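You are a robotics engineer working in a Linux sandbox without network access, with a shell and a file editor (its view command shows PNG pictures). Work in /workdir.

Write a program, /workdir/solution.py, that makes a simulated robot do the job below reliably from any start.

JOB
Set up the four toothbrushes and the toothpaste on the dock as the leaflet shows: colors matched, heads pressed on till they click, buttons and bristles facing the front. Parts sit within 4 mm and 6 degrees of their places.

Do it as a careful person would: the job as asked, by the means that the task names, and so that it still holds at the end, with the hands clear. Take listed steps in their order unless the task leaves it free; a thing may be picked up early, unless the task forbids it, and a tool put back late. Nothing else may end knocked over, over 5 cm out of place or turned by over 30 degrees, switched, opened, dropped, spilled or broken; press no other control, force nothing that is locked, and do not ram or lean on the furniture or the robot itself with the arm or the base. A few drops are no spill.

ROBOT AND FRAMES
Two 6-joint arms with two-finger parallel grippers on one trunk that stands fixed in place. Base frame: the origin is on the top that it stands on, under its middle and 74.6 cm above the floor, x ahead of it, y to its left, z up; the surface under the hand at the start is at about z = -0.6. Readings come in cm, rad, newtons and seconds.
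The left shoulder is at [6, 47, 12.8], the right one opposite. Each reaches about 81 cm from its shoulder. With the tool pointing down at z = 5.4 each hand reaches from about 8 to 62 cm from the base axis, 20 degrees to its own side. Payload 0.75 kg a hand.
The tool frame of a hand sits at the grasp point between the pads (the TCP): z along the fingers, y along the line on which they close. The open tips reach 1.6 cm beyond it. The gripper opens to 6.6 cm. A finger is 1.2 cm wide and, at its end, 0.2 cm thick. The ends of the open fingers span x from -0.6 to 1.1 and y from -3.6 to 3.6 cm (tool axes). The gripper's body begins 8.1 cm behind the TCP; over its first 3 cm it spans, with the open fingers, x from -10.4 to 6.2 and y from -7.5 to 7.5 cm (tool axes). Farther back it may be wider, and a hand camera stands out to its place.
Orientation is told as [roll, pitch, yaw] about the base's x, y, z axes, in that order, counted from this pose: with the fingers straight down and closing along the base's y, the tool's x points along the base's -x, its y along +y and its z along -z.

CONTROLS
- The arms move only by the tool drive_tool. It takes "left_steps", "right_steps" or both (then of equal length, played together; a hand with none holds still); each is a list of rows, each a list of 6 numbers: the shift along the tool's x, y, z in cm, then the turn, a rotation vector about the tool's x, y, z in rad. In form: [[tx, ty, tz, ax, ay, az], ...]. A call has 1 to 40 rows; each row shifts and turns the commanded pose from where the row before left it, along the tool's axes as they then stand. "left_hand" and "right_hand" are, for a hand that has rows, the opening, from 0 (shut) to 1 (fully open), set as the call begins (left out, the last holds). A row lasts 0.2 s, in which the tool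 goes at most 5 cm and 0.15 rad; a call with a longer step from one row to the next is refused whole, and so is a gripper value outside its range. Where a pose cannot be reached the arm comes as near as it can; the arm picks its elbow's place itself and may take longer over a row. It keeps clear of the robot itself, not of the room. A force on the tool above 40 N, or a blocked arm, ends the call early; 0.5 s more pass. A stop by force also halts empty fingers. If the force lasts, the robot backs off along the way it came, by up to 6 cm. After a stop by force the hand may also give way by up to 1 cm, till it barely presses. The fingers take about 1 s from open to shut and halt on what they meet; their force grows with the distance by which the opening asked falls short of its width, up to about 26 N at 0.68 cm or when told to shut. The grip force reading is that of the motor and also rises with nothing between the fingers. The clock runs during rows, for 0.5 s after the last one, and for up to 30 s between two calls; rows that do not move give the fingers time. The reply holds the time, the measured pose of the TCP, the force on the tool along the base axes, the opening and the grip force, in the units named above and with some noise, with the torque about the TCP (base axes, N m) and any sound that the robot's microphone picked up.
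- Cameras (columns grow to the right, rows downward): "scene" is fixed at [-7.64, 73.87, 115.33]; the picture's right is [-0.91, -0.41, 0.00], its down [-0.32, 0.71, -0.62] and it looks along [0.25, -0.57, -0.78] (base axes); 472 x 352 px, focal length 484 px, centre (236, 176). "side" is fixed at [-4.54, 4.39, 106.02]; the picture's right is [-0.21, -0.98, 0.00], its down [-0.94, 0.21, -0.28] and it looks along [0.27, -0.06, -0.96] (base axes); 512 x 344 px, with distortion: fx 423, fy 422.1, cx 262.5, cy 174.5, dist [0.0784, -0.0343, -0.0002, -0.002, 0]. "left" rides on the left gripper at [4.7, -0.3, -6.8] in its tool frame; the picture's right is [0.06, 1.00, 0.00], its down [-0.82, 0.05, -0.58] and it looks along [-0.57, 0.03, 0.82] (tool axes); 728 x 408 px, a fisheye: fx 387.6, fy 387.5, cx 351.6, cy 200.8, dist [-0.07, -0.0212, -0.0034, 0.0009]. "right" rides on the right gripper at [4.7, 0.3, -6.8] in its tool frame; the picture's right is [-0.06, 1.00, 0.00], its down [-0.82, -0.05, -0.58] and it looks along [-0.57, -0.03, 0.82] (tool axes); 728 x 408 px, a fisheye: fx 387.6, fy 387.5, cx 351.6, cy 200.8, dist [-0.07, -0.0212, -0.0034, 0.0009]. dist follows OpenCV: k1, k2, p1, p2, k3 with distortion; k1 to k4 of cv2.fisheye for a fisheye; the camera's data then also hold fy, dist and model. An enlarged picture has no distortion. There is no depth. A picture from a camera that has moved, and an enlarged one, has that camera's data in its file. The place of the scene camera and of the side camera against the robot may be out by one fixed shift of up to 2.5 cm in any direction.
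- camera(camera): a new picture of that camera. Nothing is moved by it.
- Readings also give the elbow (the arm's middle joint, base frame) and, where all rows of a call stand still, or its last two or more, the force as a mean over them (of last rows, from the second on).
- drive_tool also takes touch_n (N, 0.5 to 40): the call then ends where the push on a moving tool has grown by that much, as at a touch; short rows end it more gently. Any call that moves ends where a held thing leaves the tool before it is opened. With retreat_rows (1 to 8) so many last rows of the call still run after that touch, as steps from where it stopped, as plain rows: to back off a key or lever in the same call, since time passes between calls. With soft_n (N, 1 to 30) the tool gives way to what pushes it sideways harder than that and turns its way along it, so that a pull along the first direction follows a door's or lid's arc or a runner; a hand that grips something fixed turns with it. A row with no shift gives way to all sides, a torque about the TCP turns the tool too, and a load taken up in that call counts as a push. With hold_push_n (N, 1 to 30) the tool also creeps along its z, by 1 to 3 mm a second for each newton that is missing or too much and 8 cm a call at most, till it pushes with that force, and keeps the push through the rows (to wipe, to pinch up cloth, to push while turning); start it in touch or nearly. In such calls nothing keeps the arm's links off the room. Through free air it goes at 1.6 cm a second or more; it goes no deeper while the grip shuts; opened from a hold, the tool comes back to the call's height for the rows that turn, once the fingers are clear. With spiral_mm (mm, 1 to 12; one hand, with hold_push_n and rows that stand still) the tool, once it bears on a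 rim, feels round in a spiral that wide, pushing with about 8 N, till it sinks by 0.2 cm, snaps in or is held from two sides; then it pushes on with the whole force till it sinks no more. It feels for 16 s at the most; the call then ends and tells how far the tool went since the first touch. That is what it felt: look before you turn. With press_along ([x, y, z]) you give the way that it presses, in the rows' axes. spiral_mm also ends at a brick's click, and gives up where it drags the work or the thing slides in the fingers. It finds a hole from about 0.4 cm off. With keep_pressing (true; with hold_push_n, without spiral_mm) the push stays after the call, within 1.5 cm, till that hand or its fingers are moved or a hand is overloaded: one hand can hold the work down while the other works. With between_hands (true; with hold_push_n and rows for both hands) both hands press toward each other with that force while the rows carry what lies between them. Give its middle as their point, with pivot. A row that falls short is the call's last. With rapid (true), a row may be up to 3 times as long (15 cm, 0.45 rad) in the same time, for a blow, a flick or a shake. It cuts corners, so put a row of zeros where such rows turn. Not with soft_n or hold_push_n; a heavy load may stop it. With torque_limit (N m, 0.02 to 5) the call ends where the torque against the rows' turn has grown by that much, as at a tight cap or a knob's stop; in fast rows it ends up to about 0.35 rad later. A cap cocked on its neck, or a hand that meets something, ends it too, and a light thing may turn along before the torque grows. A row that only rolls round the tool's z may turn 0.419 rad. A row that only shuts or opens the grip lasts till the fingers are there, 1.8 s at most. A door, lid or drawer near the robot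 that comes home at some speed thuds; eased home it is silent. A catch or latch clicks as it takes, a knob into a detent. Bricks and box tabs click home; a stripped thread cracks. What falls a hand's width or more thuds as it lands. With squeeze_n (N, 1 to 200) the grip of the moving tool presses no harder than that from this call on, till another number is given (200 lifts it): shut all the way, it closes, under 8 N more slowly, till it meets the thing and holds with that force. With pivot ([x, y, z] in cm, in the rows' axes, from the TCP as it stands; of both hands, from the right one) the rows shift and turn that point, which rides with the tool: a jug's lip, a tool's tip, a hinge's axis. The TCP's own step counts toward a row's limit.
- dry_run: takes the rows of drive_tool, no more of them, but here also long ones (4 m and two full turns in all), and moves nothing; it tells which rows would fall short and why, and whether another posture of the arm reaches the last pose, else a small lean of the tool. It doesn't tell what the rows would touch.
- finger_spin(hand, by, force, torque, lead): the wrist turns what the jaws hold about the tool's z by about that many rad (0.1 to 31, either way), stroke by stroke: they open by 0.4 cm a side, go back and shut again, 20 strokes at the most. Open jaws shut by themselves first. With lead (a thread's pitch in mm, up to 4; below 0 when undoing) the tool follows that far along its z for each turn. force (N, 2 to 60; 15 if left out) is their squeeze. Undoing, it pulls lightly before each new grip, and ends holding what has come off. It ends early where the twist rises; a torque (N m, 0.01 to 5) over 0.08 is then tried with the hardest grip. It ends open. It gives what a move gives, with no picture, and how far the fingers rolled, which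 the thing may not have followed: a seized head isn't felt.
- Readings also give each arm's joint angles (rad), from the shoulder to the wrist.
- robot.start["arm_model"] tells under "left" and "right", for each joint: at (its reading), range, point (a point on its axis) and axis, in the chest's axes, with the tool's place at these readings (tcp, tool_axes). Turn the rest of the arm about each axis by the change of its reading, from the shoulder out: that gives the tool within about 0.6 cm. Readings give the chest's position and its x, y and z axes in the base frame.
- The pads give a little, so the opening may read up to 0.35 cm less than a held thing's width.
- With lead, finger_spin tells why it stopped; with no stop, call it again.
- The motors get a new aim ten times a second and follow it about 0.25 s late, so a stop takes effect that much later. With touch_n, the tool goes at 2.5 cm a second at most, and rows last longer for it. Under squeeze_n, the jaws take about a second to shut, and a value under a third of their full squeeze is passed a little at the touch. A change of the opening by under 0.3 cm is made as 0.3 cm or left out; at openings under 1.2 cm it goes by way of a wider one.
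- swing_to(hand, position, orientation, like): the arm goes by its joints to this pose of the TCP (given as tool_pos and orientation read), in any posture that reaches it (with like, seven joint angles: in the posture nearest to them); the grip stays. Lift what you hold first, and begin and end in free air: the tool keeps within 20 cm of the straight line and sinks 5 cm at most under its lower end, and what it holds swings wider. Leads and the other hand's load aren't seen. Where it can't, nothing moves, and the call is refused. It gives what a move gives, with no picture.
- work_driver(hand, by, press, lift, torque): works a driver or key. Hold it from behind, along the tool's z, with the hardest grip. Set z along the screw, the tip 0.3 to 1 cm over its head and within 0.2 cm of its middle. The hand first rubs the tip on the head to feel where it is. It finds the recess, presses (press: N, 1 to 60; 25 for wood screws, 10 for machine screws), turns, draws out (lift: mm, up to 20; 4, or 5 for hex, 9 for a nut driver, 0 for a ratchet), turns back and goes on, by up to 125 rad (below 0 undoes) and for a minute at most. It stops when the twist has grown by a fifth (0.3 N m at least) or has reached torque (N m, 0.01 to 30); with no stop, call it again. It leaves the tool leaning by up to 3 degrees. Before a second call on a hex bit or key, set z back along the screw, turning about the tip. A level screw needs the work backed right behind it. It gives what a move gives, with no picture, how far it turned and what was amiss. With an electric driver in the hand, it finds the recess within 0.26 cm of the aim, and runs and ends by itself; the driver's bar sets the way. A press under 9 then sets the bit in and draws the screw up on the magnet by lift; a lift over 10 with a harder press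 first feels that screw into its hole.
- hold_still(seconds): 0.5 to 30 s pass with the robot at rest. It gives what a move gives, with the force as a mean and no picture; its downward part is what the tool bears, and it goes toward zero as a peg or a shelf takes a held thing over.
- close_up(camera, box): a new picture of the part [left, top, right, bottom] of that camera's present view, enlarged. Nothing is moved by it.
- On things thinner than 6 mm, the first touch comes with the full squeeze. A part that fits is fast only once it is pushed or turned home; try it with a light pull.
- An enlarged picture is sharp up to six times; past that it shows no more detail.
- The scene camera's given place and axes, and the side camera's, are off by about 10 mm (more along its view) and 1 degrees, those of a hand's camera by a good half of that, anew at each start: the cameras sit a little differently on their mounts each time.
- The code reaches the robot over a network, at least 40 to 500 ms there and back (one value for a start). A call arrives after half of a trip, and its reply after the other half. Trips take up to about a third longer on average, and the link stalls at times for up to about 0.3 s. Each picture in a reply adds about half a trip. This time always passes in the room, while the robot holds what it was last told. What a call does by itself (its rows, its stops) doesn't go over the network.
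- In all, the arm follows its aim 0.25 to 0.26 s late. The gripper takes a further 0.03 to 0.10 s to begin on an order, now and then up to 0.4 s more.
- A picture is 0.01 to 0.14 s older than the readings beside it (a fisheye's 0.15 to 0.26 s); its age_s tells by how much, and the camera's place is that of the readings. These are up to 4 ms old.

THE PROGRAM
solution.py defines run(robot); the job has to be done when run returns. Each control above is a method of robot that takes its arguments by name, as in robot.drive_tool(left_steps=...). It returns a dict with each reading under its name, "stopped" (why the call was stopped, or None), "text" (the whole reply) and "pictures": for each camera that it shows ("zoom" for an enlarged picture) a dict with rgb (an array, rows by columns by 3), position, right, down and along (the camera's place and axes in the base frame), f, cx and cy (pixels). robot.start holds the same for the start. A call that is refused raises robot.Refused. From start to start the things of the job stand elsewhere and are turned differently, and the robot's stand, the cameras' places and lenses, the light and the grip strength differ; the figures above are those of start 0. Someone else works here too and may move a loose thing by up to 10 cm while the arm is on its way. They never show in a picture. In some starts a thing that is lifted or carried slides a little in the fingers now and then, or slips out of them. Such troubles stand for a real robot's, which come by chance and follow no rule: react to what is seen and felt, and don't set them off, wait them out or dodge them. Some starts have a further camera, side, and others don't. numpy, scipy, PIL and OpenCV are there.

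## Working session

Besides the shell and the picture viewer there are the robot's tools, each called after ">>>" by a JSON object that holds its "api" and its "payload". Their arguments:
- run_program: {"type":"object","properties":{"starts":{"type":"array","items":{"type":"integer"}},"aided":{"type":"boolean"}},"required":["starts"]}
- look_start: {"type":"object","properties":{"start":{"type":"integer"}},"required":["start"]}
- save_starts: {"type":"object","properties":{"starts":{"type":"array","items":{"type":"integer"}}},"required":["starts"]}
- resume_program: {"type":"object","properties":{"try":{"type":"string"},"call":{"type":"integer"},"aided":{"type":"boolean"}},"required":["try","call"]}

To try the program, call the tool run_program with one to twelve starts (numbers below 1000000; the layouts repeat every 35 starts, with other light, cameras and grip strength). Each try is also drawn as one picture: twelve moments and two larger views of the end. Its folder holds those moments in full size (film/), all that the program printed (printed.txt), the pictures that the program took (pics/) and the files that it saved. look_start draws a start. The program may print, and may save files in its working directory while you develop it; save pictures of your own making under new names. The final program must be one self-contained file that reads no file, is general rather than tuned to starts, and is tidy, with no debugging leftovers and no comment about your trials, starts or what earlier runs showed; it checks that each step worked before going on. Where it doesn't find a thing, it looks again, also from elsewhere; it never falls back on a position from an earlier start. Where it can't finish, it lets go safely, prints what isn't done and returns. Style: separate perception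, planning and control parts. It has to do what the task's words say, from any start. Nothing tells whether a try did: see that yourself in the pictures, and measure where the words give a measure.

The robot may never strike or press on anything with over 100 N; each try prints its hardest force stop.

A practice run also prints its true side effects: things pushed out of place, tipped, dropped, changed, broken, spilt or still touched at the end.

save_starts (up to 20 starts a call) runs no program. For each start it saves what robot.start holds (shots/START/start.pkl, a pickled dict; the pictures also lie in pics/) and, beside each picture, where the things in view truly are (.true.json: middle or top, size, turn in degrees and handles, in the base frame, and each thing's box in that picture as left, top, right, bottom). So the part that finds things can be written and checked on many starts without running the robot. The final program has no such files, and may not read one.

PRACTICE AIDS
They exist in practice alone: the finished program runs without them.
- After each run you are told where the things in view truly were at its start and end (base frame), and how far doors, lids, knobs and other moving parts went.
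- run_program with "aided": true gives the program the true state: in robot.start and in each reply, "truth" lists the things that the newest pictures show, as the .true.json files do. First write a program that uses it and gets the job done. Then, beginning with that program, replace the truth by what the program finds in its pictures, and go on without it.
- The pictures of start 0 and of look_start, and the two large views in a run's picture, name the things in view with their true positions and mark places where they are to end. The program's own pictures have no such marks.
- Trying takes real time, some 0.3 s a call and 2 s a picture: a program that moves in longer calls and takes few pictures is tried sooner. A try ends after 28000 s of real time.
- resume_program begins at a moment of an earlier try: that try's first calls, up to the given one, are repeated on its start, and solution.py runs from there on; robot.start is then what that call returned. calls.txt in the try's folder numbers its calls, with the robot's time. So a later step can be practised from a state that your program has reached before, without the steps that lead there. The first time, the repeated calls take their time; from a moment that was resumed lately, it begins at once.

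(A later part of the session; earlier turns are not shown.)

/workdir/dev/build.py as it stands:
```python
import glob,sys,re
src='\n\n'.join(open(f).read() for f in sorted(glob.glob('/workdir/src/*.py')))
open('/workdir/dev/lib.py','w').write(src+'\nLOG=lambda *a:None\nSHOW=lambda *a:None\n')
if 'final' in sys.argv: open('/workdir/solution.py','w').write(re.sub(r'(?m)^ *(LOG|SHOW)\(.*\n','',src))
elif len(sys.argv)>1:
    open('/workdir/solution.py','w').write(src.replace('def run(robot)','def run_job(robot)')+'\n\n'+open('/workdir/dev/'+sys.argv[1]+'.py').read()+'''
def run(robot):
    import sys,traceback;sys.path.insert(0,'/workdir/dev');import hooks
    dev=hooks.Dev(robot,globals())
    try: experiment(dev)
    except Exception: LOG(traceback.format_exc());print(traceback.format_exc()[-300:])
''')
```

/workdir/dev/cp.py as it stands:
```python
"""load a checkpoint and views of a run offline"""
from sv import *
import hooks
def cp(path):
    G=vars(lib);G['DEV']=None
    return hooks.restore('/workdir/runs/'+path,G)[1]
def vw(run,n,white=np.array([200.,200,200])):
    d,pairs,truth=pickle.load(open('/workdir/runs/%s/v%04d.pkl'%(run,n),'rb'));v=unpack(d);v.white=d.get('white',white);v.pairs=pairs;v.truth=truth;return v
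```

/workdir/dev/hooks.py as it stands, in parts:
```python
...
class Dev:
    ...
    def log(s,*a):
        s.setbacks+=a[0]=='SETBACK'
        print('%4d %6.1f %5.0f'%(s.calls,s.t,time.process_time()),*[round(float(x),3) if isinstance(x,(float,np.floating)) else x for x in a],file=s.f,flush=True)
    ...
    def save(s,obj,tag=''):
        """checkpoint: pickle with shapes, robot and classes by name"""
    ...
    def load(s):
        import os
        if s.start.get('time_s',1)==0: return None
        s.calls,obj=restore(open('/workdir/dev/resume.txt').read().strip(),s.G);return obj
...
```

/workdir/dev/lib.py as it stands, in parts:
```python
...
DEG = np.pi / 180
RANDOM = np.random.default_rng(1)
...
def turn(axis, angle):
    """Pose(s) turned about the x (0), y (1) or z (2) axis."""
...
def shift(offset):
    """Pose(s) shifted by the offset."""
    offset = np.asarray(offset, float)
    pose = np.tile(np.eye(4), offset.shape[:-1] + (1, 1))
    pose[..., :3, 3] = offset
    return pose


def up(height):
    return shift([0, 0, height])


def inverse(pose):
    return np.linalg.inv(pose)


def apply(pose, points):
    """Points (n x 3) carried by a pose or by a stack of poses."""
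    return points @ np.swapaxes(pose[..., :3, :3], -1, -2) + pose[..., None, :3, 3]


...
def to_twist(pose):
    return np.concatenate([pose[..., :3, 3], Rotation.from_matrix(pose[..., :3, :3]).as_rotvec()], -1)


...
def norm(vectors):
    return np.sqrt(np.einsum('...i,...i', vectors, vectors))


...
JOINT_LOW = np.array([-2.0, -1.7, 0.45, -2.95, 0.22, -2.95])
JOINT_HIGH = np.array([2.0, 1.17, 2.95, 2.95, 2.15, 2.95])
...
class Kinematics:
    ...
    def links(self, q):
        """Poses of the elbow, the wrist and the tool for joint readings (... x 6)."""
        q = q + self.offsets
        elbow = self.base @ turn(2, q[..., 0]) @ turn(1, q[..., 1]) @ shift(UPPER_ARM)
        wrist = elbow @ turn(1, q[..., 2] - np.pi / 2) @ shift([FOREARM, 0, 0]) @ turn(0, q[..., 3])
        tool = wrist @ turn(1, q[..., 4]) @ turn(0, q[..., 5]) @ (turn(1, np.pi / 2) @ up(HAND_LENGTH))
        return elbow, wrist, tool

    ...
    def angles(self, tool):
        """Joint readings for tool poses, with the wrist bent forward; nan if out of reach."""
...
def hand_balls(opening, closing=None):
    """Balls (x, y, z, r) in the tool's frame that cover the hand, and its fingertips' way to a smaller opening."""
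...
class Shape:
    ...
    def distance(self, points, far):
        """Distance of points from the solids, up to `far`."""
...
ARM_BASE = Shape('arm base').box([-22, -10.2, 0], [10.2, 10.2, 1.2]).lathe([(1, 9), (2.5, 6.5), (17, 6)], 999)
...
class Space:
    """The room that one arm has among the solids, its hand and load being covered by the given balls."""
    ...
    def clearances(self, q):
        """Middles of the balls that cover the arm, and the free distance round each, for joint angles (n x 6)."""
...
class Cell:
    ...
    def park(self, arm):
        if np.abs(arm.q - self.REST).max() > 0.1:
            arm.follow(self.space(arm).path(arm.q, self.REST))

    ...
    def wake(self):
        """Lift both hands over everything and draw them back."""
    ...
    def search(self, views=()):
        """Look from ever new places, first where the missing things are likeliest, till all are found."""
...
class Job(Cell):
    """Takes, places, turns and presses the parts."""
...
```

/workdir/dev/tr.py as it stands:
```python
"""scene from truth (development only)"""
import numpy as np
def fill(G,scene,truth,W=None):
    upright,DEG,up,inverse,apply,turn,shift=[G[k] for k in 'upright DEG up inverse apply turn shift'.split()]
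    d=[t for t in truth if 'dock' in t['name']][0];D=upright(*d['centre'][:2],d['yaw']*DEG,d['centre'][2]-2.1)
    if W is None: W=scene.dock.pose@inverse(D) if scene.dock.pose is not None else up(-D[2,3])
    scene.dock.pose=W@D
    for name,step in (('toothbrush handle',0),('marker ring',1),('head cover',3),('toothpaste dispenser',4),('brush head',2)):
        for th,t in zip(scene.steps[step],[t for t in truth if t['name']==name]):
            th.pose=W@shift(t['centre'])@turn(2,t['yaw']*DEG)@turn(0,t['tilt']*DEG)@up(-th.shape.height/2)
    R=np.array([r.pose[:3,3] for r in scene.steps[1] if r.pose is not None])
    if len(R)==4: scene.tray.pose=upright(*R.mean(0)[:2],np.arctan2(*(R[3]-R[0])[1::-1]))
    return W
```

```bash
cd /workdir && cat dev/hooks.py dev/e_find.py dev/sv.py dev/mock.py | cut -c1-220; df -h /workdir | tail -1; du -sh runs
```

```text
"""development hooks: logging and saving of views"""
import sys,pickle,time,traceback,numpy as np,cv2
np.set_printoptions(precision=3,suppress=True,linewidth=200)
class Dev:
    def __init__(s,robot,G):
        s.f=open('log.txt','a');s.G=G;s.n=0;s.setbacks=0;s.limit=eval(open('/workdir/dev/limit.txt').read());s.odd=None;s.t=0;s.truth=robot.start.get('truth');s.calls=0;s.robot=robot;s.start=robot.start;s.Refused=robot.R
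        G['LOG']=s.log;G['SHOW']=s.show;G['DEV']=s
    def __getattr__(s,name):
        def call(**k):
            s.calls+=1;r=getattr(s.robot,name)(**k);s.t=r.get('time_s',s.t);s.truth=r.get('truth',s.truth);s.last=r
            odd=[l for l in r['text'].split('\n') if l.strip() and not l.startswith(('time_s','left_','right_','chest ','right joints','left joints'))]
            if odd and odd!=getattr(s,'odd',None) and name!='close_up' or 'ound' in r['text'] and name=='close_up' and 'round' not in r['text']: s.log('ODD',name,odd)
            if s.t>s.limit[0] or s.setbacks>s.limit[1]: s.limit=(9e9,9e9);raise SystemError('dev limit')
            return r
        return call
    def log(s,*a):
        s.setbacks+=a[0]=='SETBACK'
        print('%4d %6.1f %5.0f'%(s.calls,s.t,time.process_time()),*[round(float(x),3) if isinstance(x,(float,np.floating)) else x for x in a],file=s.f,flush=True)
    def show(s,tag,view,*pairs):
        same=getattr(s,'shown',None) is view if 'shown' in vars(s) else False
        im=s.im=s.im if same else view.rgb[...,::-1].copy();s.shown=view
        for (shape,pose),col in zip(pairs,[(0,255,0),(0,0,255),(255,255,0),(0,255,255)]*9):
            if pose is None: continue
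            e,_=s.G['visible_edges'](view,shape,pose,())
            for u in view.project(s.G['apply'](pose,e[:,:3])): cv2.circle(im,tuple(int(a) for a in np.round(u*8)),10,col,-1,cv2.LINE_AA,3)
        cv2.drawContours(im,cv2.findContours(view.free,cv2.RETR_LIST,cv2.CHAIN_APPROX_SIMPLE)[0],-1,(255,0,255),1)
        cv2.imwrite('v%04d_%s.jpg'%(s.calls,tag.replace(' ','_')),im)
        pickle.dump((s.pack(view),[(a.name,b) for a,b in pairs],s.truth),open('v%04d.pkl'%s.calls,'wb'))
    def pack(s,v): return dict(rgb=cv2.imencode('.png',v.rgb)[1],free=cv2.imencode('.png',v.free)[1],f=v.f,centre=v.centre,pose=v.pose,q=getattr(v,'q',None),side=getattr(v,'side',None),white=v.white)
    def save(s,obj,tag=''):
        """checkpoint: pickle with shapes, robot and classes by name"""
        G=s.G;names={id(v):k for k,v in G.items() if isinstance(v,G['Shape']) or (isinstance(v,type) and v.__module__==G['Shape'].__module__)}
        class P(pickle.Pickler):
            def persistent_id(p,o):
                if o is s: return 'DEV'
                if id(o) in names: return names[id(o)]
                if isinstance(o,np.ndarray) and o.dtype==np.uint8 and o.size>1e5: return ('im',cv2.imencode('.jpg' if o.ndim==3 else '.png',o,[cv2.IMWRITE_JPEG_QUALITY,98] if o.ndim==3 else [])[1].tobytes())
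        with open('cp%04d.pkl'%s.calls,'wb') as f: P(f).dump((s.calls,obj))
        s.log('CHECKPOINT',tag)
    def load(s):
        import os
        if s.start.get('time_s',1)==0: return None
        s.calls,obj=restore(open('/workdir/dev/resume.txt').read().strip(),s.G);return obj
def restore(path,G):
    class U(pickle.Unpickler):
        def persistent_load(u,k): return G.get(k) if isinstance(k,str) else cv2.imdecode(np.frombuffer(k[1],np.uint8),-1)
    return U(open(path,'rb')).load()
def compare(s,thing,pose):
    """truth minus estimate, for aided runs"""
    G=s.G
    if not s.truth or vars(s).get('W') is None: return ''
    key={'head':'brush head','cover':'head cover'}.get(thing.shape.name,thing.shape.name)
    m=(pose@G['up'](thing.shape.height/2))[:3,3];T=[(G['apply'](s.W,np.array([t['centre']]))[0]-m,t) for t in s.truth if key in t['name']]
    T=[a for a in T if G['norm'](a[0])<2]
    if not T: return ''
    d,t=T[0];return '| T %s tilt %s'%(d.round(2),t['tilt'])+(' dyaw %.1f'%np.degrees(G['wrap'](np.radians(t['yaw'])+G['yaw_of'](s.W)-G['yaw_of'](pose))) if t['tilt']<10 and key in('brush head','handle','dock') else '')
Dev.compare=compare
def setup(robot):
    c=DEV.load()
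    if c: DEV.W=c.W;return c
    c=Job(robot);c.wake();views=c.calibrate();c.W=None
    if robot.start.get('truth'):
        d=[t for t in robot.start['truth'] if 'dock' in t['name']][0];c.W=c.scene.dock.pose@inverse(upright(*d['centre'][:2],d['yaw']*DEG,d['centre'][2]-2.1))
    DEV.W=c.W
    try: c.search(views)
    finally:
        for p in c.scene.parts: LOG('FOUND',p.name,*([p.middle.round(1),round(tilt_of(p.pose)/DEG),DEV.compare(p,p.pose)] if p.pose is not None else []))
    DEV.save(c,'setup');return c
def experiment(robot): setup(robot)
import sys; sys.path.insert(0,'/workdir/dev')
import lib,pickle,time,glob
from lib import *
from mont import mont
np.set_printoptions(precision=2,suppress=True,linewidth=180)
def unpack(d):
    v=View.__new__(View);v.rgb=cv2.imdecode(d['rgb'],-1);v.free=cv2.imdecode(d['free'],-1);v.f=d['f'];v.centre=d['centre'];v.size=np.array(v.rgb.shape[1::-1]);v.place(d['pose']);v.q=d.get('q');v.side=d.get('side');return
def load(run):
    D=pickle.load(open(run+'/survey.pkl','rb'));V=[unpack(d) for d in D['views']]
    sc=Scene({'left':[6,47],'right':[6,-47]});sc.dock.pose=D['dock'];T=D['truth']
    if T:
        t=T[0];W=D['dock']@inverse(upright(*t['centre'][:2],t['yaw']*DEG,t['centre'][2]-2.1))
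        for t in T: t['c']=apply(W,np.array([t['centre']]))[0]
    return V,sc,T
def draw(v,shape,pose,im=None,col=(0,255,0),screens=()):
    im=v.rgb[...,::-1].copy() if im is None else im
    s,_=visible_edges(v,shape,pose,screens)
    for u in v.project(apply(pose,s[:,:3])): cv2.circle(im,tuple(int(a) for a in np.round(u*8)),6,col,-1,cv2.LINE_AA,3)
    return im
def stack(ims):
    w=max(i.shape[1] for i in ims);return np.vstack([np.pad(i,((0,3),(0,w-i.shape[1]),(0,0))) for i in ims])
import tr
def loadfull(no):
    run='/workdir/runs/019_start%d'%no;V,sc,T=load(run);tr.fill(vars(lib),sc,T);sc.leaflet.pose,sc.tray.pose=pickle.load(open(run+'/fix.pkl','rb'))
    for s in SIDES:
        c=[]
        for v in V[:20]:
            if v.side==s: p=apply(sc.dock.pose,DOCK.probes[:,:2].reshape(-1,3));u=v.project(p[v.shows(p)]).astype(int);c+=list(v.rgb[u[:,1],u[:,0]])
        for v in V:
            if v.side==s: v.white=np.median(c,0)
    return V,sc,T
import sys; sys.path.insert(0,'/workdir/dev')
import lib,pickle,time
from lib import *
np.set_printoptions(precision=2,suppress=True,linewidth=180)
class R:
    def __init__(s,no): s.start=pickle.load(open(f'/workdir/shots/{no}/start.pkl','rb'))
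if __name__=='__main__':
    c=Cell(R(0))
    for arm in c.arms.values():
      for d in ((36,42),(26,38)):
        t=time.time();q=vantages(arm.true,np.array([31,4,0])+RANDOM.normal(0,1,(900,3)),d,(40,88));r=c.space(arm).room(q);print(in_range(q).sum(),(r>2).sum(),time.time()-t)
        q=q[r>2]
        for i in range(4): t=time.time();p=c.space(arm).path(q[i],q[i+1]);print('  ',len(p),time.time()-t,q[i])
/dev/vda        252G  4.9G   77G   6% /
3.2G	runs
```

```bash
cd /workdir && grep -n -A14 "PUT.*head" runs/023_start15/log.txt | cut -c1-200 | head -70
```

```text
309: 373  601.2    49 PUT orange head True 0.0 [ 0.92   0.711  0.85   0.832  1.297 -1.221]
310- 375  609.3    49   refit orange handle 0.825 0.265 [ 0.105  0.056 -0.002] tilt 0.5 | T [-0.26 -0.15 -0.11] tilt 0 dyaw -0.5
311- 377  611.3    49   hold 0.852 0.797 0.94 [-0.002 -0.023  0.005 -0.016  0.013  0.016] 
312- 380  615.7    49   over [-0.019 -0.122  2.469 -0.007  0.001  0.003]
313- 382  617.3    49   hold 0.884 0.784 0.94 [-0.    -0.002 -0.003 -0.002  0.     0.002] 
314- 382  617.3    49   down 1.35 [-0.141 -0.014  0.197  0.001 -0.007  0.   ] [17.4, 22.0, 3.7]
315- 385  620.3    49   refit orange handle 0.867 0.069 [-0.133 -0.067 -0.017] tilt 0.3 | T [-0.16 -0.07 -0.1 ] tilt 0 dyaw -0.5
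316- 385  620.3    49   refit orange head 0.932 1.0 [-0.078 -0.103  0.344] tilt 0.7 
317- 388  624.6    50   refit orange head 0.882 1.0 [ 0.056  0.043 -0.074] tilt 0.5 
318- 388  624.6    50 PICK orange head 0.313 left 1 pitch 74.696 [30.536  9.359 20.007] [-1.051  0.145  1.532  0.14   1.238 -0.506]
319- 392  634.9    50   refit orange head 0.904 1.0 [-0.099 -0.035  0.061] tilt 0.4 
320- 393  637.0    50   at [ 0.035 -0.056  0.033  0.001  0.003  0.   ]
321- 394  638.1    50   shut 0.95 32.5
322- 396  639.9    50   hold 0.932 0.685 0.95 [-0.062 -0.008 -0.085  0.003  0.02  -0.001] 
323: 396  639.9    50 PUT orange head True -0.0 [-1.055  0.14   1.593  0.159  1.164 -0.524]
324- 398  642.0    50   refit orange handle 0.786 0.62 [-0.241 -0.16   0.012] tilt 0.3 | T [-0.06 -0.02 -0.13] tilt 0 dyaw -0.5
325- 400  644.0    50   hold 0.938 0.684 0.95 [-0.003  0.001  0.001  0.001  0.    -0.   ] 
326- 403  647.9    50   over [ 0.045  0.09   2.315  0.007 -0.003  0.001]
327- 405  649.3    50   hold 0.933 0.671 0.95 [ 0.003  0.001  0.001  0.001 -0.001 -0.   ] 
328- 405  649.3    50   down 1.35 [-0.065 -0.537  0.872 -0.031 -0.004  0.001] [3.4, -6.5, 16.3]
329- 406  650.9    50 SETBACK the orange head did not go home
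330: 406  650.9    51 PUT orange head True 0.0 [-1.057  0.141  1.591  0.155  1.167 -0.526]
331- 408  653.4    51   refit orange handle 0.877 0.365 [-0.068  0.097 -0.015] tilt 0.4 | T [ 0.03 -0.12 -0.11] tilt 0 dyaw 0.5
332- 410  655.2    51   hold 0.936 0.671 0.95 [-0.011  0.002  0.006  0.001  0.004 -0.   ] 
333- 411  656.8    51   over [-0.041  0.07   2.526  0.006  0.005 -0.002]
334- 413  658.4    51   hold 0.937 0.671 0.95 [ 0.009  0.001 -0.008  0.001 -0.003 -0.   ] 
335- 413  658.4    51   down 1.35 [ 0.01  -0.451  0.864 -0.035 -0.009 -0.003] [3.1, -5.9, 16.4]
336- 414  660.0    51 SETBACK the orange head did not go home
337: 414  660.0    52 PUT orange head True 0.0 [-1.06   0.135  1.6    0.16   1.162 -0.53 ]
338- 416  662.6    52   refit orange handle 0.876 0.529 [ 0.038 -0.058  0.072] tilt 0.3 | T [-0.12 -0.04 -0.18] tilt 0 dyaw 0.5
339- 418  664.6    52   hold 0.939 0.671 0.95 [-0.01   0.001  0.006  0.001  0.004 -0.   ] 
340- 421  668.8    52   over [ 0.17   0.036  2.365  0.002 -0.002  0.   ]
341- 423  670.2    52   hold 0.933 0.659 0.95 [ 0.003  0.     0.01   0.    -0.002 -0.   ] 
342- 423  670.2    52   down 1.35 [ 0.056 -0.404  0.785 -0.027 -0.009 -0.001] [4.6, -6.5, 15.6]
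343- 424  671.8    52 SETBACK the orange head did not go home
344: 424  671.8    53 PUT orange head True -0.0 [-1.061  0.14   1.591  0.162  1.169 -0.531]
345- 426  673.9    53   refit orange handle 0.613 0.551 [0.006 0.027 0.159] tilt 0.5 | T [-0.21 -0.01 -0.34] tilt 0 dyaw 0.5
346- 428  675.5    53   hold 0.939 0.671 0.95 [ 0.003  0.001 -0.01   0.001  0.    -0.   ] 
347- 429  677.3    53   over [ 0.024 -0.065  2.447 -0.001  0.001 -0.   ]
348- 431  679.0    53   hold 0.936 0.671 0.95 [ 0.009  0.    -0.008  0.    -0.002 -0.   ] 
349- 431  679.0    53   down 1.35 [ 0.015 -0.407  0.641 -0.021 -0.005 -0.003] [4.2, -7.2, 14.7]
350- 432  680.5    53 SETBACK the orange head did not go home
351: 432  680.5    54 PUT orange head True -0.0 [-1.055  0.154  1.564  0.152  1.195 -0.519]
352- 433  683.4    54 Traceback (most recent call last):
353-  File "solution.py", line 1860, in run
354-    try: experiment(dev)
355-         ~~~~~~~~~~^^^^^
356-  File "solution.py", line 1855, in experiment
357-    for step in c.scene.steps[:n]: c.do_step(step)
358-                                   ~~~~~~~~~^^^^^^
359-  File "solution.py", line 1837, in do_step
360-    self.advance(queue[0])
361-    ~~~~~~~~~~~~^^^^^^^^^^
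362-  File "solution.py", line 1816, in advance
363-    self.put(holder, list(self.routes(holder.load))[-1])
364-    ~~~~~~~~^^^^^^^^^^^^^^^^^^^^^^^^^^^^^^^^^^^^^^^^^^^^
365-  File "solution.py", line 1761, in put
```

```bash
cd /workdir && cat > dev/e_dry.py <<'E'
def experiment(robot):
    import pickle
    c=Job(robot);c.wake();out=[]
    for arm in c.arms.values(): c.park(arm)
    for arm in c.arms.values():
        n=0
        while n<160:
            r=RANDOM.uniform(10,34);a=RANDOM.uniform(-1.9,1.9)
            p=arm.nominal.base[:3,3]*[1,1,0]+[r*np.cos(a),r*np.sin(a),RANDOM.uniform(1,14)]
            tool=shift(p)@turn(2,RANDOM.uniform(-np.pi,np.pi))@turn(1,np.pi/2+RANDOM.uniform(20,120)*DEG)
            q=arm.nominal.angles(tool)
            if not ((q>JOINT_LOW)&(q<JOINT_HIGH)).all(): continue
            high=arm.nominal.angles(up(25)@tool)
            if not ((high>JOINT_LOW)&(high<JOINT_HIGH)).all(): high=np.r_[q[0],-.5,1.7,q[3:]]
            path=np.vstack([np.linspace(arm.aim,high,13),np.linspace(high,q,25)[1:]])
            poses=arm.nominal.tool(path);rows=to_twist(inverse(poses[:-1])@poses[1:]).round(6);n+=1
            try: t=robot.robot.dry_run(**{arm.side+'_steps':rows.tolist()})['text']
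            except Exception as e: t='EXC '+str(e)
            out.append((arm.side,path[1:],t))
    pickle.dump(out,open('dry.pkl','wb'));DEV.save(c)
E
python3 dev/build.py e_dry; grep -n "hold" runs/023_start31/log.txt | head -12 | cut -c1-170
```

```text
99: 191  421.2    61   hold 0.888 0.331 2.79 [-0.033 -0.001 -0.067  0.001  0.006 -0.001] | T [ 0.   -0.07 -0.09] tilt 1 dyaw 0.2
102: 195  428.5    62   hold 0.899 0.331 2.79 [-0.002 -0.001 -0.011  0.     0.001 -0.   ] | T [-0.08 -0.05 -0.18] tilt 0 dyaw 0.2
104: 199  433.8    62   hold 0.875 0.32 2.79 [ 0.001 -0.     0.011  0.    -0.001 -0.   ] | T [-0.12 -0.1  -0.15] tilt 0 dyaw -0.3
106: 201  436.2    62   hold 0.85 0.32 2.79 [-0.001  0.001  0.002  0.    -0.001 -0.   ] | T [-0.15 -0.04 -0.17] tilt 0 dyaw -0.1
128: 221  472.3    64   hold 0.886 0.304 2.78 [ 0.004 -0.013 -0.016 -0.013  0.001  0.01 ] | T [ 0.16 -0.13 -0.18] tilt 1 dyaw -0.1
131: 225  479.2    64   hold 0.779 0.322 2.78 [-0.016  0.006 -0.034  0.001  0.004 -0.001] | T [-0.04 -0.09 -0.26] tilt 0 dyaw 0.0
133: 228  483.0    64   hold 0.798 0.322 2.78 [ 0.011 -0.004 -0.002 -0.001 -0.007  0.001] | T [-0.08 -0.08 -0.26] tilt 1 dyaw -0.7
135: 230  485.5    64   hold 0.804 0.322 2.77 [ 0.001  0.003  0.041  0.002  0.003 -0.002] | T [-0.05 -0.09 -0.22] tilt 0 dyaw 0.0
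156: 251  527.1    66   hold 0.572 0.314 2.78 [ 0.055  0.021  0.258  0.028  0.07  -0.022] 
159: 255  535.7    66   hold 0.501 0.383 2.79 [ 0.592 -0.044  0.358  0.015  0.236 -0.012] | T [ 0.04  0.31 -1.39] tilt 10
163: 259  542.7    67   hold 0.43 0.322 2.79 [ 0.127 -0.053 -0.22  -0.013  0.363  0.016] 
167: 263  550.2    68   hold 0.451 0.414 2.78 [ 0.2   -0.001 -0.087 -0.012  0.427  0.014] | T [ 0.15  0.72 -1.79] tilt 24
```

>>> {"api": "run_program", "payload": {"starts": [0], "aided": true}}

```text
start 0: the program ran to its end; ended at 107 s after 328 calls; force stops 0; side effects: none; picture: runs/024_start0/film.png
truly, at the start (base frame, cm): charging dock middle [31.5, 2.5, 1.5], turned -102.0 degrees; toothbrush handle middle [16.7, 20.8, 6.9], turned -98.0 degrees; marker ring middle [29.2, -30.6, 1.2], turned -90.0 degrees; head cover middle [43.3, -22.2, 3.6], turned 163.0 degrees; toothbrush handle middle [25.1, 27.3, 6.9], turned -61.0 degrees; marker ring middle [29.1, -19.6, 1.2], turned -90.0 degrees; head cover middle [30.1, -45.7, 3.6], turned -96.0 degrees; toothbrush handle middle [38.7, 41.4, 6.9], turned -101.0 degrees; marker ring middle [29.2, -36.1, 1.2], turned -90.0 degrees; head cover middle [7.4, -30.9, 3.6], turned -145.0 degrees; toothbrush handle middle [25.4, 33.6, 6.9], turned -94.0 degrees; marker ring middle [29.2, -25.1, 1.2], turned -90.0 degrees; head cover middle [17.6, -5.9, 3.6], turned 34.0 degrees; toothpaste dispenser middle [36.5, 28.1, 6.5], turned -177.0 degrees; brush head middle [21.8, -24.8, 0.7], turned -77.0 degrees; brush head middle [23.7, -36.2, 4.0], turned -90.0 degrees
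truly, at the end (base frame, cm): charging dock middle [31.5, 2.5, 1.5], turned -102.0 degrees; toothbrush handle middle [16.7, 20.8, 6.9], turned -98.0 degrees; marker ring middle [29.2, -30.6, 1.2], turned -90.0 degrees; head cover middle [43.3, -22.2, 3.6], turned 163.0 degrees; toothbrush handle middle [25.1, 27.3, 6.9], turned -61.0 degrees; marker ring middle [29.1, -19.6, 1.2], turned -90.0 degrees; head cover middle [30.1, -45.7, 3.6], turned -96.0 degrees; toothbrush handle middle [38.7, 41.4, 6.9], turned -101.0 degrees; marker ring middle [29.2, -36.1, 1.2], turned -90.0 degrees; head cover middle [7.4, -30.9, 3.6], turned -145.0 degrees; toothbrush handle middle [25.4, 33.6, 6.9], turned -94.0 degrees; marker ring middle [29.2, -25.1, 1.2], turned -90.0 degrees; head cover middle [17.6, -5.9, 3.6], turned 34.0 degrees; toothpaste dispenser middle [36.5, 28.1, 6.5], turned -177.0 degrees; brush head middle [21.8, -24.8, 0.7], turned -77.0 degrees; brush head middle [23.7, -36.2, 4.0], turned -90.0 degrees
```

```bash
cd /workdir && python3 -c "
import pickle
D=pickle.load(open('runs/024_start0/dry.pkl','rb'))
import collections,re
c=collections.Counter(re.sub(r'-?[\d.]+','#',t)[:260] for _,_,t in D)
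for k,v in c.most_common(6): print(v,k)
print([t for _,_,t in D if 'body' in t][0][:600])
"
```

```text
263 every row is in reach
7 right hand would fall short: row # (row #: the arm would meet the robot's body; short by # cm and # rad; no clear posture reaches the last pose from here; it does with the tool turned by [#, #, #] rad about the base axes)
6 left hand would fall short: row # (row #: the arm would meet the robot's body; short by # cm and # rad; no clear posture reaches the last pose from here; it does with the tool turned by [#, #, #] rad about the base axes)
5 right hand would fall short: row #, #, #, # (row #: the arm would meet the robot's body; short by # cm and # rad; no clear posture reaches the last pose from here)
5 right hand would fall short: row #, #, #, #, # (row #: the arm would meet the robot's body; short by # cm and # rad; no clear posture reaches the last pose from here)
3 left hand would fall short: row #, #, # (row #: the arm would meet the robot's body; short by # cm and # rad; no clear posture reaches the last pose from here)
left hand would fall short: row 36 (row 36: the arm would meet the robot's body; short by 0.8 cm and 0.0 rad; no clear posture reaches the last pose from here; it does with the tool turned by [0.052, 0.105, -0.227] rad about the base axes)
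```

```bash
cd /workdir && cat > dev/t.py <<'E'
from cp import *
import re
c=cp(glob.glob('/workdir/runs/024_start0/cp*')[0][14:])
D=pickle.load(open('/workdir/runs/024_start0/dry.pkl','rb'))
bad=[];good=[]
for side,path,t in D:
    m=re.search(r'\(row (\d+): ([^;]*)',t)
    if m and 'body' in m[2]: i=int(m[1])-1;bad.append((side,path[i]));good+=[(side,q) for q in path[max(i-3,0):i]]
    elif m: print(m[2],path[int(m[1])-1])
    else: good+=[(side,q) for q in path[-3:]]
def feat(side,q):
    k=c.arms[side].nominal;e,w,t=k.links(q);b=hand_balls(6.6);p=apply(t,b[:,:3])-k.base[:3,3]*[1,1,0]
    d=ARM_BASE.distance(p,30)-b[:,3];i=d.argmin()
    sp=Space(k,[],b,-99);own=sp.clearances(q[None])[1].min()
    return np.r_[d[i],own,norm((w[:3,3]-k.base[:3,3])[:2]),w[2,3],p[i],b[i,:3],(p[:,2]-b[:,3]).min()]
B=np.array([np.r_[feat(*a),a[1]] for a in bad]);G=np.array([np.r_[feat(*a),a[1]] for a in good])
np.set_printoptions(precision=1)
print(len(B));print(B[np.argsort(-np.minimum(B[:,0],B[:,1]+3))][:22])
print(len(G),np.sort(G[:,0])[:20],np.sort(G[:,1])[:10],np.sort(G[:,2])[:10])
pickle.dump((bad,good),open('/workdir/dev/body.pkl','wb'))
E
python3 dev/t.py; grep -h -B3 "robot's body" runs/023_start*/log.txt | grep -v ODD | cut -c1-200 | head -20
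```

```text
57
[[  4.1   3.   14.7  18.6  -1.5  12.    9.4   0.9   6.3  -8.9   1.3   1.1  -0.2   2.8   1.1   0.8  -2.3]
 [  3.9   3.   18.8  29.4   9.    6.8  15.1  -1.6  -4.9  -4.5   8.6   0.5  -0.5   2.5  -0.1   1.4   2.8]
 [  3.9   1.6  28.2  16.1  -1.5  10.4   8.3  -0.1   3.6   0.9   5.6   1.2   0.2   2.4   0.4   1.7  -2.9]
 [  3.8   3.   22.4  15.3  10.4 -11.    5.4   0.7  -3.8   0.1   4.    0.1   0.1   2.6  -0.8   1.4   2.8]
 [  3.7   3.   20.2  24.2   7.7 -10.    5.1   0.6   3.4   1.4   4.9  -1.3  -0.3   2.6   0.4   1.3  -2.8]
 [  3.6   3.   21.   22.3   7.7  -8.4  14.8  -0.6   6.3  -8.9   6.4  -1.1  -0.2   2.6   0.6   1.4  -2.6]
 [  3.4   3.   25.2  21.5   7.8   9.1   4.8   0.6  -3.4   1.4   4.6   1.1  -0.    2.4  -0.3   1.4   2.9]
 [  3.4   3.   21.2  15.3   8.2 -11.6   5.7   1.9  -4.9  -4.5   3.6  -0.3   0.1   2.6  -0.9   1.3   2.8]
 [  3.2   3.   11.8  21.2  11.6   2.   21.3   0.    0.  -20.    1.3   0.2  -0.5   2.9  -0.6   0.6   1.3]
 [  3.1   3.   20.3  22.7   8.2  -6.8  10.5  -1.6  -4.9  -4.5   4.5  -0.4  -0.2   2.6  -0.5   1.3   2.8]
 [  3.1   3.   21.3  24.2   9.1   5.3  13.5  -1.6   4.9  -4.5   7.7   0.1  -0.2   2.5   0.5   1.5  -2.8]
 [  3.1   3.   18.4  24.9   9.8  -9.1   4.5   0.6  -3.4   1.4   4.3  -0.4  -0.4   2.6  -0.4   1.1   2.2]
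 [  2.9   3.   16.9  25.2  -2.4  10.4  14.2  -0.6   6.3  -8.9   3.9   1.9  -0.4   2.6  -0.2   0.9  -1.5]
 [  2.8   3.   18.3  29.3   1.6 -10.1  15.2  -1.6  -4.9  -4.5   8.7  -1.4  -0.5   2.5  -0.2   1.4   2.5]
 [  2.8   3.   16.4  24.2  12.7  -2.9   2.8   0.6   3.4   1.4   2.6  -0.3  -0.4   2.7  -0.    0.9  -0.7]
 [  2.8   3.   15.6  28.3   9.2   3.9  19.9  -9.5   1.  -10.9   6.7  -0.3  -0.6   2.6   0.1   1.2  -2.4]
 [  2.7   3.   18.4  26.7   5.6   8.5  12.7  -1.6   4.9  -4.5   6.2   1.   -0.4   2.6   0.2   1.3  -2.7]
 [  2.7   3.   17.6  28.8  10.1  -0.6  14.4  -1.6   4.9  -4.5   7.9  -0.1  -0.5   2.5   0.2   1.3  -2.5]
 [  2.5   3.   17.2  23.2   7.5  12.3   3.1  -0.1  -3.6   0.9   2.4   0.7  -0.4   2.7   0.4   0.9   1.3]
 [  2.4   3.   23.   20.4   4.3   9.    3.8   0.6  -3.4   1.4   3.6   1.4  -0.1   2.5  -0.3   1.3   2.8]
 [  2.3   3.   13.5  26.9  10.    0.6  15.8   0.9   6.3  -8.9   5.4  -0.4  -0.6   2.7   0.1   1.   -0.9]
 [  2.3   3.   18.7  26.1   1.9  -9.6  12.4   1.9  -4.9  -4.5   6.   -1.4  -0.4   2.6   0.2   1.3   0.5]]
960 [-2.2 -2.2 -2.2 -2.2 -2.  -1.9 -1.5 -1.4 -1.3 -1.3 -1.3 -1.3 -1.2 -1.2 -1.2 -1.  -1.  -0.9 -0.9 -0.9] [-1.5 -1.5 -1.5 -1.4 -1.4 -1.4 -0.7 -0.7 -0.7 -0.5] [6.  6.  6.3 6.5 6.5 6.6 6.8 7.1 7.1 7.2]
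 187  338.2    37   fine -1.988 | T [ 0.02 -0.   -0.06] tilt 0 dyaw 0.8
 187  338.2    37 PICK green handle 0.348 left 1 pitch 51.859 [20.106 47.272  6.992] [-0.642 -0.243  2.611  0.471  1.307 -2.563]
 190  344.5    37   refit green handle 0.92 1.0 [-0.06   0.03  -0.031] tilt 0.4 | T [ 0.09 -0.09 -0.02] tilt 0 dyaw 0.8
--
 362  669.9    55   fine -1.75 | T [-0.27  0.16 -0.26] tilt 0 dyaw -0.1
 362  669.9    55 PICK pink head 0.647 right 1 pitch 44.8 [ 19.118 -35.357   5.169] [-0.072 -0.179  2.717  0.773  1.087 -2.566]
 365  676.4    56   refit pink head 0.859 1.0 [ 0.076  0.111 -0.013] tilt 0.4 | T [-0.34  0.05 -0.25] tilt 0 dyaw -0.1
```

```bash
cd /workdir && cat > dev/t.py <<'E'
from cp import *
c=cp(glob.glob('/workdir/runs/024_start0/cp*')[0][14:])
bad,good=pickle.load(open('/workdir/dev/body.pkl','rb'))
bad+=[('left',np.array([-0.642,-0.243,2.611,0.471,1.307,-2.563])),('left',np.array([-0.072,-0.179,2.717,0.773,1.087,-2.566]))]
k=c.arms['left'].nominal
def T(L): return shift(-k.base[:3,3]*[1,1,0])@k.tool(np.array([q for _,q in L]))
TB,TG=T(bad),T(good)
P=np.array([[x,y,z] for x in range(-14,10) for y in range(0,9) for z in range(-20,3)],float)
left=np.ones(len(TB),bool);gl=np.ones(len(TG),bool)
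def dist(T,top):
    o=[]
    for s in(1,-1):
        p=apply(T,P*[1,s,1]);o.append(np.hypot(norm(p[...,:2]),np.maximum(p[...,2]-top,0)))
    return np.minimum(*o)
for it in range(5):
    best=None
    for top in (8,13,17,25):
        b,g=dist(TB[left],top),dist(TG[gl],top)
        for r in np.arange(4,18,.25):
            s=(b<r).sum(0)-.25*(g<r).sum(0);i=s.argmax()
            if best is None or s[i]>best[0]: best=(s[i],top,r,P[i],b[:,i]<r,g[:,i]<r)
    print(best[:4],best[4].sum(),best[5].sum());left[left]=~best[4];gl[gl]=~best[5]
    if not left.any(): break
print(left.sum(),left[-2:])
E
python3 dev/t.py
```

```text
(np.float64(32.5), 8, np.float64(14.5), array([-1.,  4., -7.])) 45 50
(np.float64(3.75), 13, np.float64(5.25), array([ 9.,  7., -7.])) 5 5
(np.float64(3.0), 8, np.float64(17.0), array([ -2.,   2., -16.])) 3 0
(np.float64(2.75), 8, np.float64(11.0), array([-1.,  3.,  2.])) 5 9
(np.float64(0.75), 8, np.float64(11.0), array([ 0.,  8., -8.])) 1 1
0 [False False]
```

```bash
cd /workdir && cat > dev/t.py <<'E'
from cp import *
from scipy.optimize import minimize
c=cp(glob.glob('/workdir/runs/024_start0/cp*')[0][14:])
bad,good=pickle.load(open('/workdir/dev/body.pkl','rb'))
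bad+=[('left',np.array([-0.642,-0.243,2.611,0.471,1.307,-2.563])),('left',np.array([-0.072,-0.179,2.717,0.773,1.087,-2.566]))]
k=c.arms['left'].nominal
def T(L): return shift(-k.base[:3,3]*[1,1,0])@k.tool(np.array([q for _,q in L]))
TB,TG=T(bad),T(good)
def d(T,x):
    b=x[2:].reshape(-1,4);b=np.vstack([b,b*[1,-1,1,1]]);p=apply(T,b[:,:3])
    return np.sqrt((p[...,0]-x[1])**2+p[...,1]**2+np.maximum(p[...,2]-x[0],0)**2)-b[:,3]
def soft(a): return -np.log(np.exp(-4*a).sum(1))/4
def loss(x): return 3*np.logaddexp(0,3*soft(d(TB,x))).sum()+np.logaddexp(0,-3*soft(d(TG,x))).sum()
for x0 in ([8,0,-1,4,-7,14.5,0,3,0,11],[8,0,-1,4,-7,14.5,0,3,0,11,0,1,-16,15],[8,0,-1,4,-7,14.5,0,3,0,11,0,1,-16,15,-8,1,-11,12]):
    x=minimize(loss,np.array(x0,float)).x;b,g=d(TB,x).min(1),d(TG,x).min(1);print(x,loss(x));print(np.sort(b)[::-1][:10],b[-2:],np.sort(g)[:10],(g<0).sum())
E
python3 dev/t.py
```

```text
[ 3.602 -0.416 -0.105  3.092 -5.236 16.459 -5.084  8.152  8.814  3.799] 220.35263473887846
[3.113 2.967 2.929 0.86  0.507 0.419 0.376 0.121 0.096 0.051] [-2.28  -1.876] [-1.46  -1.377 -1.295 -1.175 -1.077 -1.045 -0.97  -0.85  -0.707 -0.705] 37
[  4.107   0.076   0.228   3.864  -3.37   14.45   -1.968   0.      1.786  12.67   -1.799   2.25  -13.89   18.599] 184.36316267226346
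[2.97  2.874 0.842 0.743 0.551 0.344 0.261 0.22  0.205 0.136] [-2.665 -1.272] [-1.843 -1.161 -1.118 -1.098 -0.978 -0.963 -0.758 -0.629 -0.565 -0.543] 32
[  3.575  -0.349   0.372   3.821  -4.511  15.531  -2.232   1.521   1.629  12.422   1.065   2.457 -15.998  16.688  -8.353  -0.223 -16.944  17.028] 191.1936438670462
[2.979 2.886 0.683 0.592 0.466 0.459 0.373 0.332 0.316 0.245] [-2.451 -1.89 ] [-1.265 -1.238 -1.231 -1.125 -1.103 -0.994 -0.936 -0.858 -0.853 -0.673] 33
```

```bash
cd /workdir && cat src/38*.py | head -50; grep -n "TURNS =" src/*; sed -n 1,32p src/35*.py
```

```text
def front_mask(view, shape, pose):
    """The pixels that show a part's button or bristles."""
    patch, shield = FRONTS[shape]
    mask = view.paint(np.zeros_like(view.free), apply(pose, patch), 1)
    if apply(inverse(pose), view.eye[None])[0, 1] > patch[:, 1].max():
        view.paint(mask, apply(pose, shield), 0)
    return mask & view.free


def front_evidence(view, shape, colour, pose):
    """For each of the TURNS of a part, the area (cm2) that looks like its front, less the area that does not."""
    cue = view.cue(colour)
    odds = np.clip(4 * (cue - 0.6) if shape is HEAD else 4 * (0.4 - cue), -1, 1)
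    masks = (front_mask(view, shape, turned) for turned in pose @ TURNS)
    pixel = norm(apply(pose, FRONTS[shape][0]).mean(0) - view.eye) / view.f
    return np.array([cv2.mean(odds, mask)[0] * cv2.countNonZero(mask) for mask in masks]) * pixel ** 2


def tuft_turn(view, pose):
    """The small turn about its axis that lines a head up with the streaks of its tufts."""
    rows, columns = np.nonzero(front_mask(view, HEAD, pose))
    grey = cv2.GaussianBlur(view.rgb.astype(np.float32).sum(2), (0, 0), 1)
    slopes = np.stack([cv2.Scharr(grey, -1, 1, 0)[rows, columns], cv2.Scharr(grey, -1, 0, 1)[rows, columns]], 1)
    flat = (np.c_[columns, rows] - view.centre) / view.f
    planes = unit(np.c_[slopes, -(slopes * flat).sum(1)]) @ (view.back @ pose)[:3, :3]
    angles = np.arange(-20, 20, 0.25) * DEG
    askew = planes[:, :2] @ [-np.sin(angles), np.cos(angles)]
    return angles[np.argmax(np.sqrt(norm(slopes)) @ np.exp(-0.5 * (askew / 0.05) ** 2))]


def fine_turn(view, shape, pose, screens):
    """The small turn that brings a part's pose onto its front; None if the view does not serve for that."""
    patch = apply(pose, FRONTS[shape][0])
    x, y, z = unit(view.eye - patch.mean(0)) @ pose[:3, :3]
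    LOG('  from', np.arctan2(x, -y) / DEG, np.arcsin(z) / DEG)
    if not view.shows(patch).all() or hidden(view.eye, patch, screens).any():
        return None
    if shape is HEAD:
        return tuft_turn(view, pose) if z > 0.3 and y < 0.4 else None
    if -y < abs(x) or z > 0.82:
        return None
    fit = fit_shape([view], HANDLE_WITH_BUTTON, pose, spread(pose, pose, 0.03, [0.003, 0.003, 0.1]), screens)
    return yaw_of(inverse(pose) @ fit.pose)
src/35_search.py:6:TURNS = standing(36)
def standing(count=1):
    """Upright stances, evenly turned."""
    return turn(2, np.arange(count) * 2 * np.pi / count)


TURNS = standing(36)


def lying(shape, count, tilt=np.pi / 2):
    """Stances of a slender thing on its side, with its middle over the origin."""
    foot = shape.radius(0) * np.sin(tilt)
    return standing(count) @ shift([-shape.height / 2 * np.sin(tilt), 0, foot]) @ turn(1, tilt)


def stances_of(shape):
    """The ways a thing may rest: lists of stances, each with how far it may be shifted and turned from them."""
    if shape in (DOCK, TRAY):
        return [(standing(72)[:36], [0.6, 0.6, 0.1], [0.003, 0.003, 0.04])]
    if shape is LEAFLET:
        return [(standing(120)[65:115] @ LEAFLET_LEAN, [0.8, 0.8, 0.1], [0.02, 0.02, 0.03])]
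    if shape is RING:
        return [(np.array([up(0), up(0.6)]), 0.25, [0.05, 0.05, 0.001])]
    erect = (standing(), [0.3, 0.3, 0.15], [0.01, 0.01, 0.001])
    if shape is HEAD:
        flat = lying(HEAD, 36, 94 * DEG)
        return [erect, (np.vstack([flat, up(0.6) @ flat]), 0.35, 0.12)]
    return [erect, (lying(shape, 48), [0.4, 0.4, 0.3], 0.07)]


def peaks(scores, stances, places, count, least):
    """Poses at the highest scores (by stance and place) that lie apart."""
    best, poses = scores.max(0), []
```

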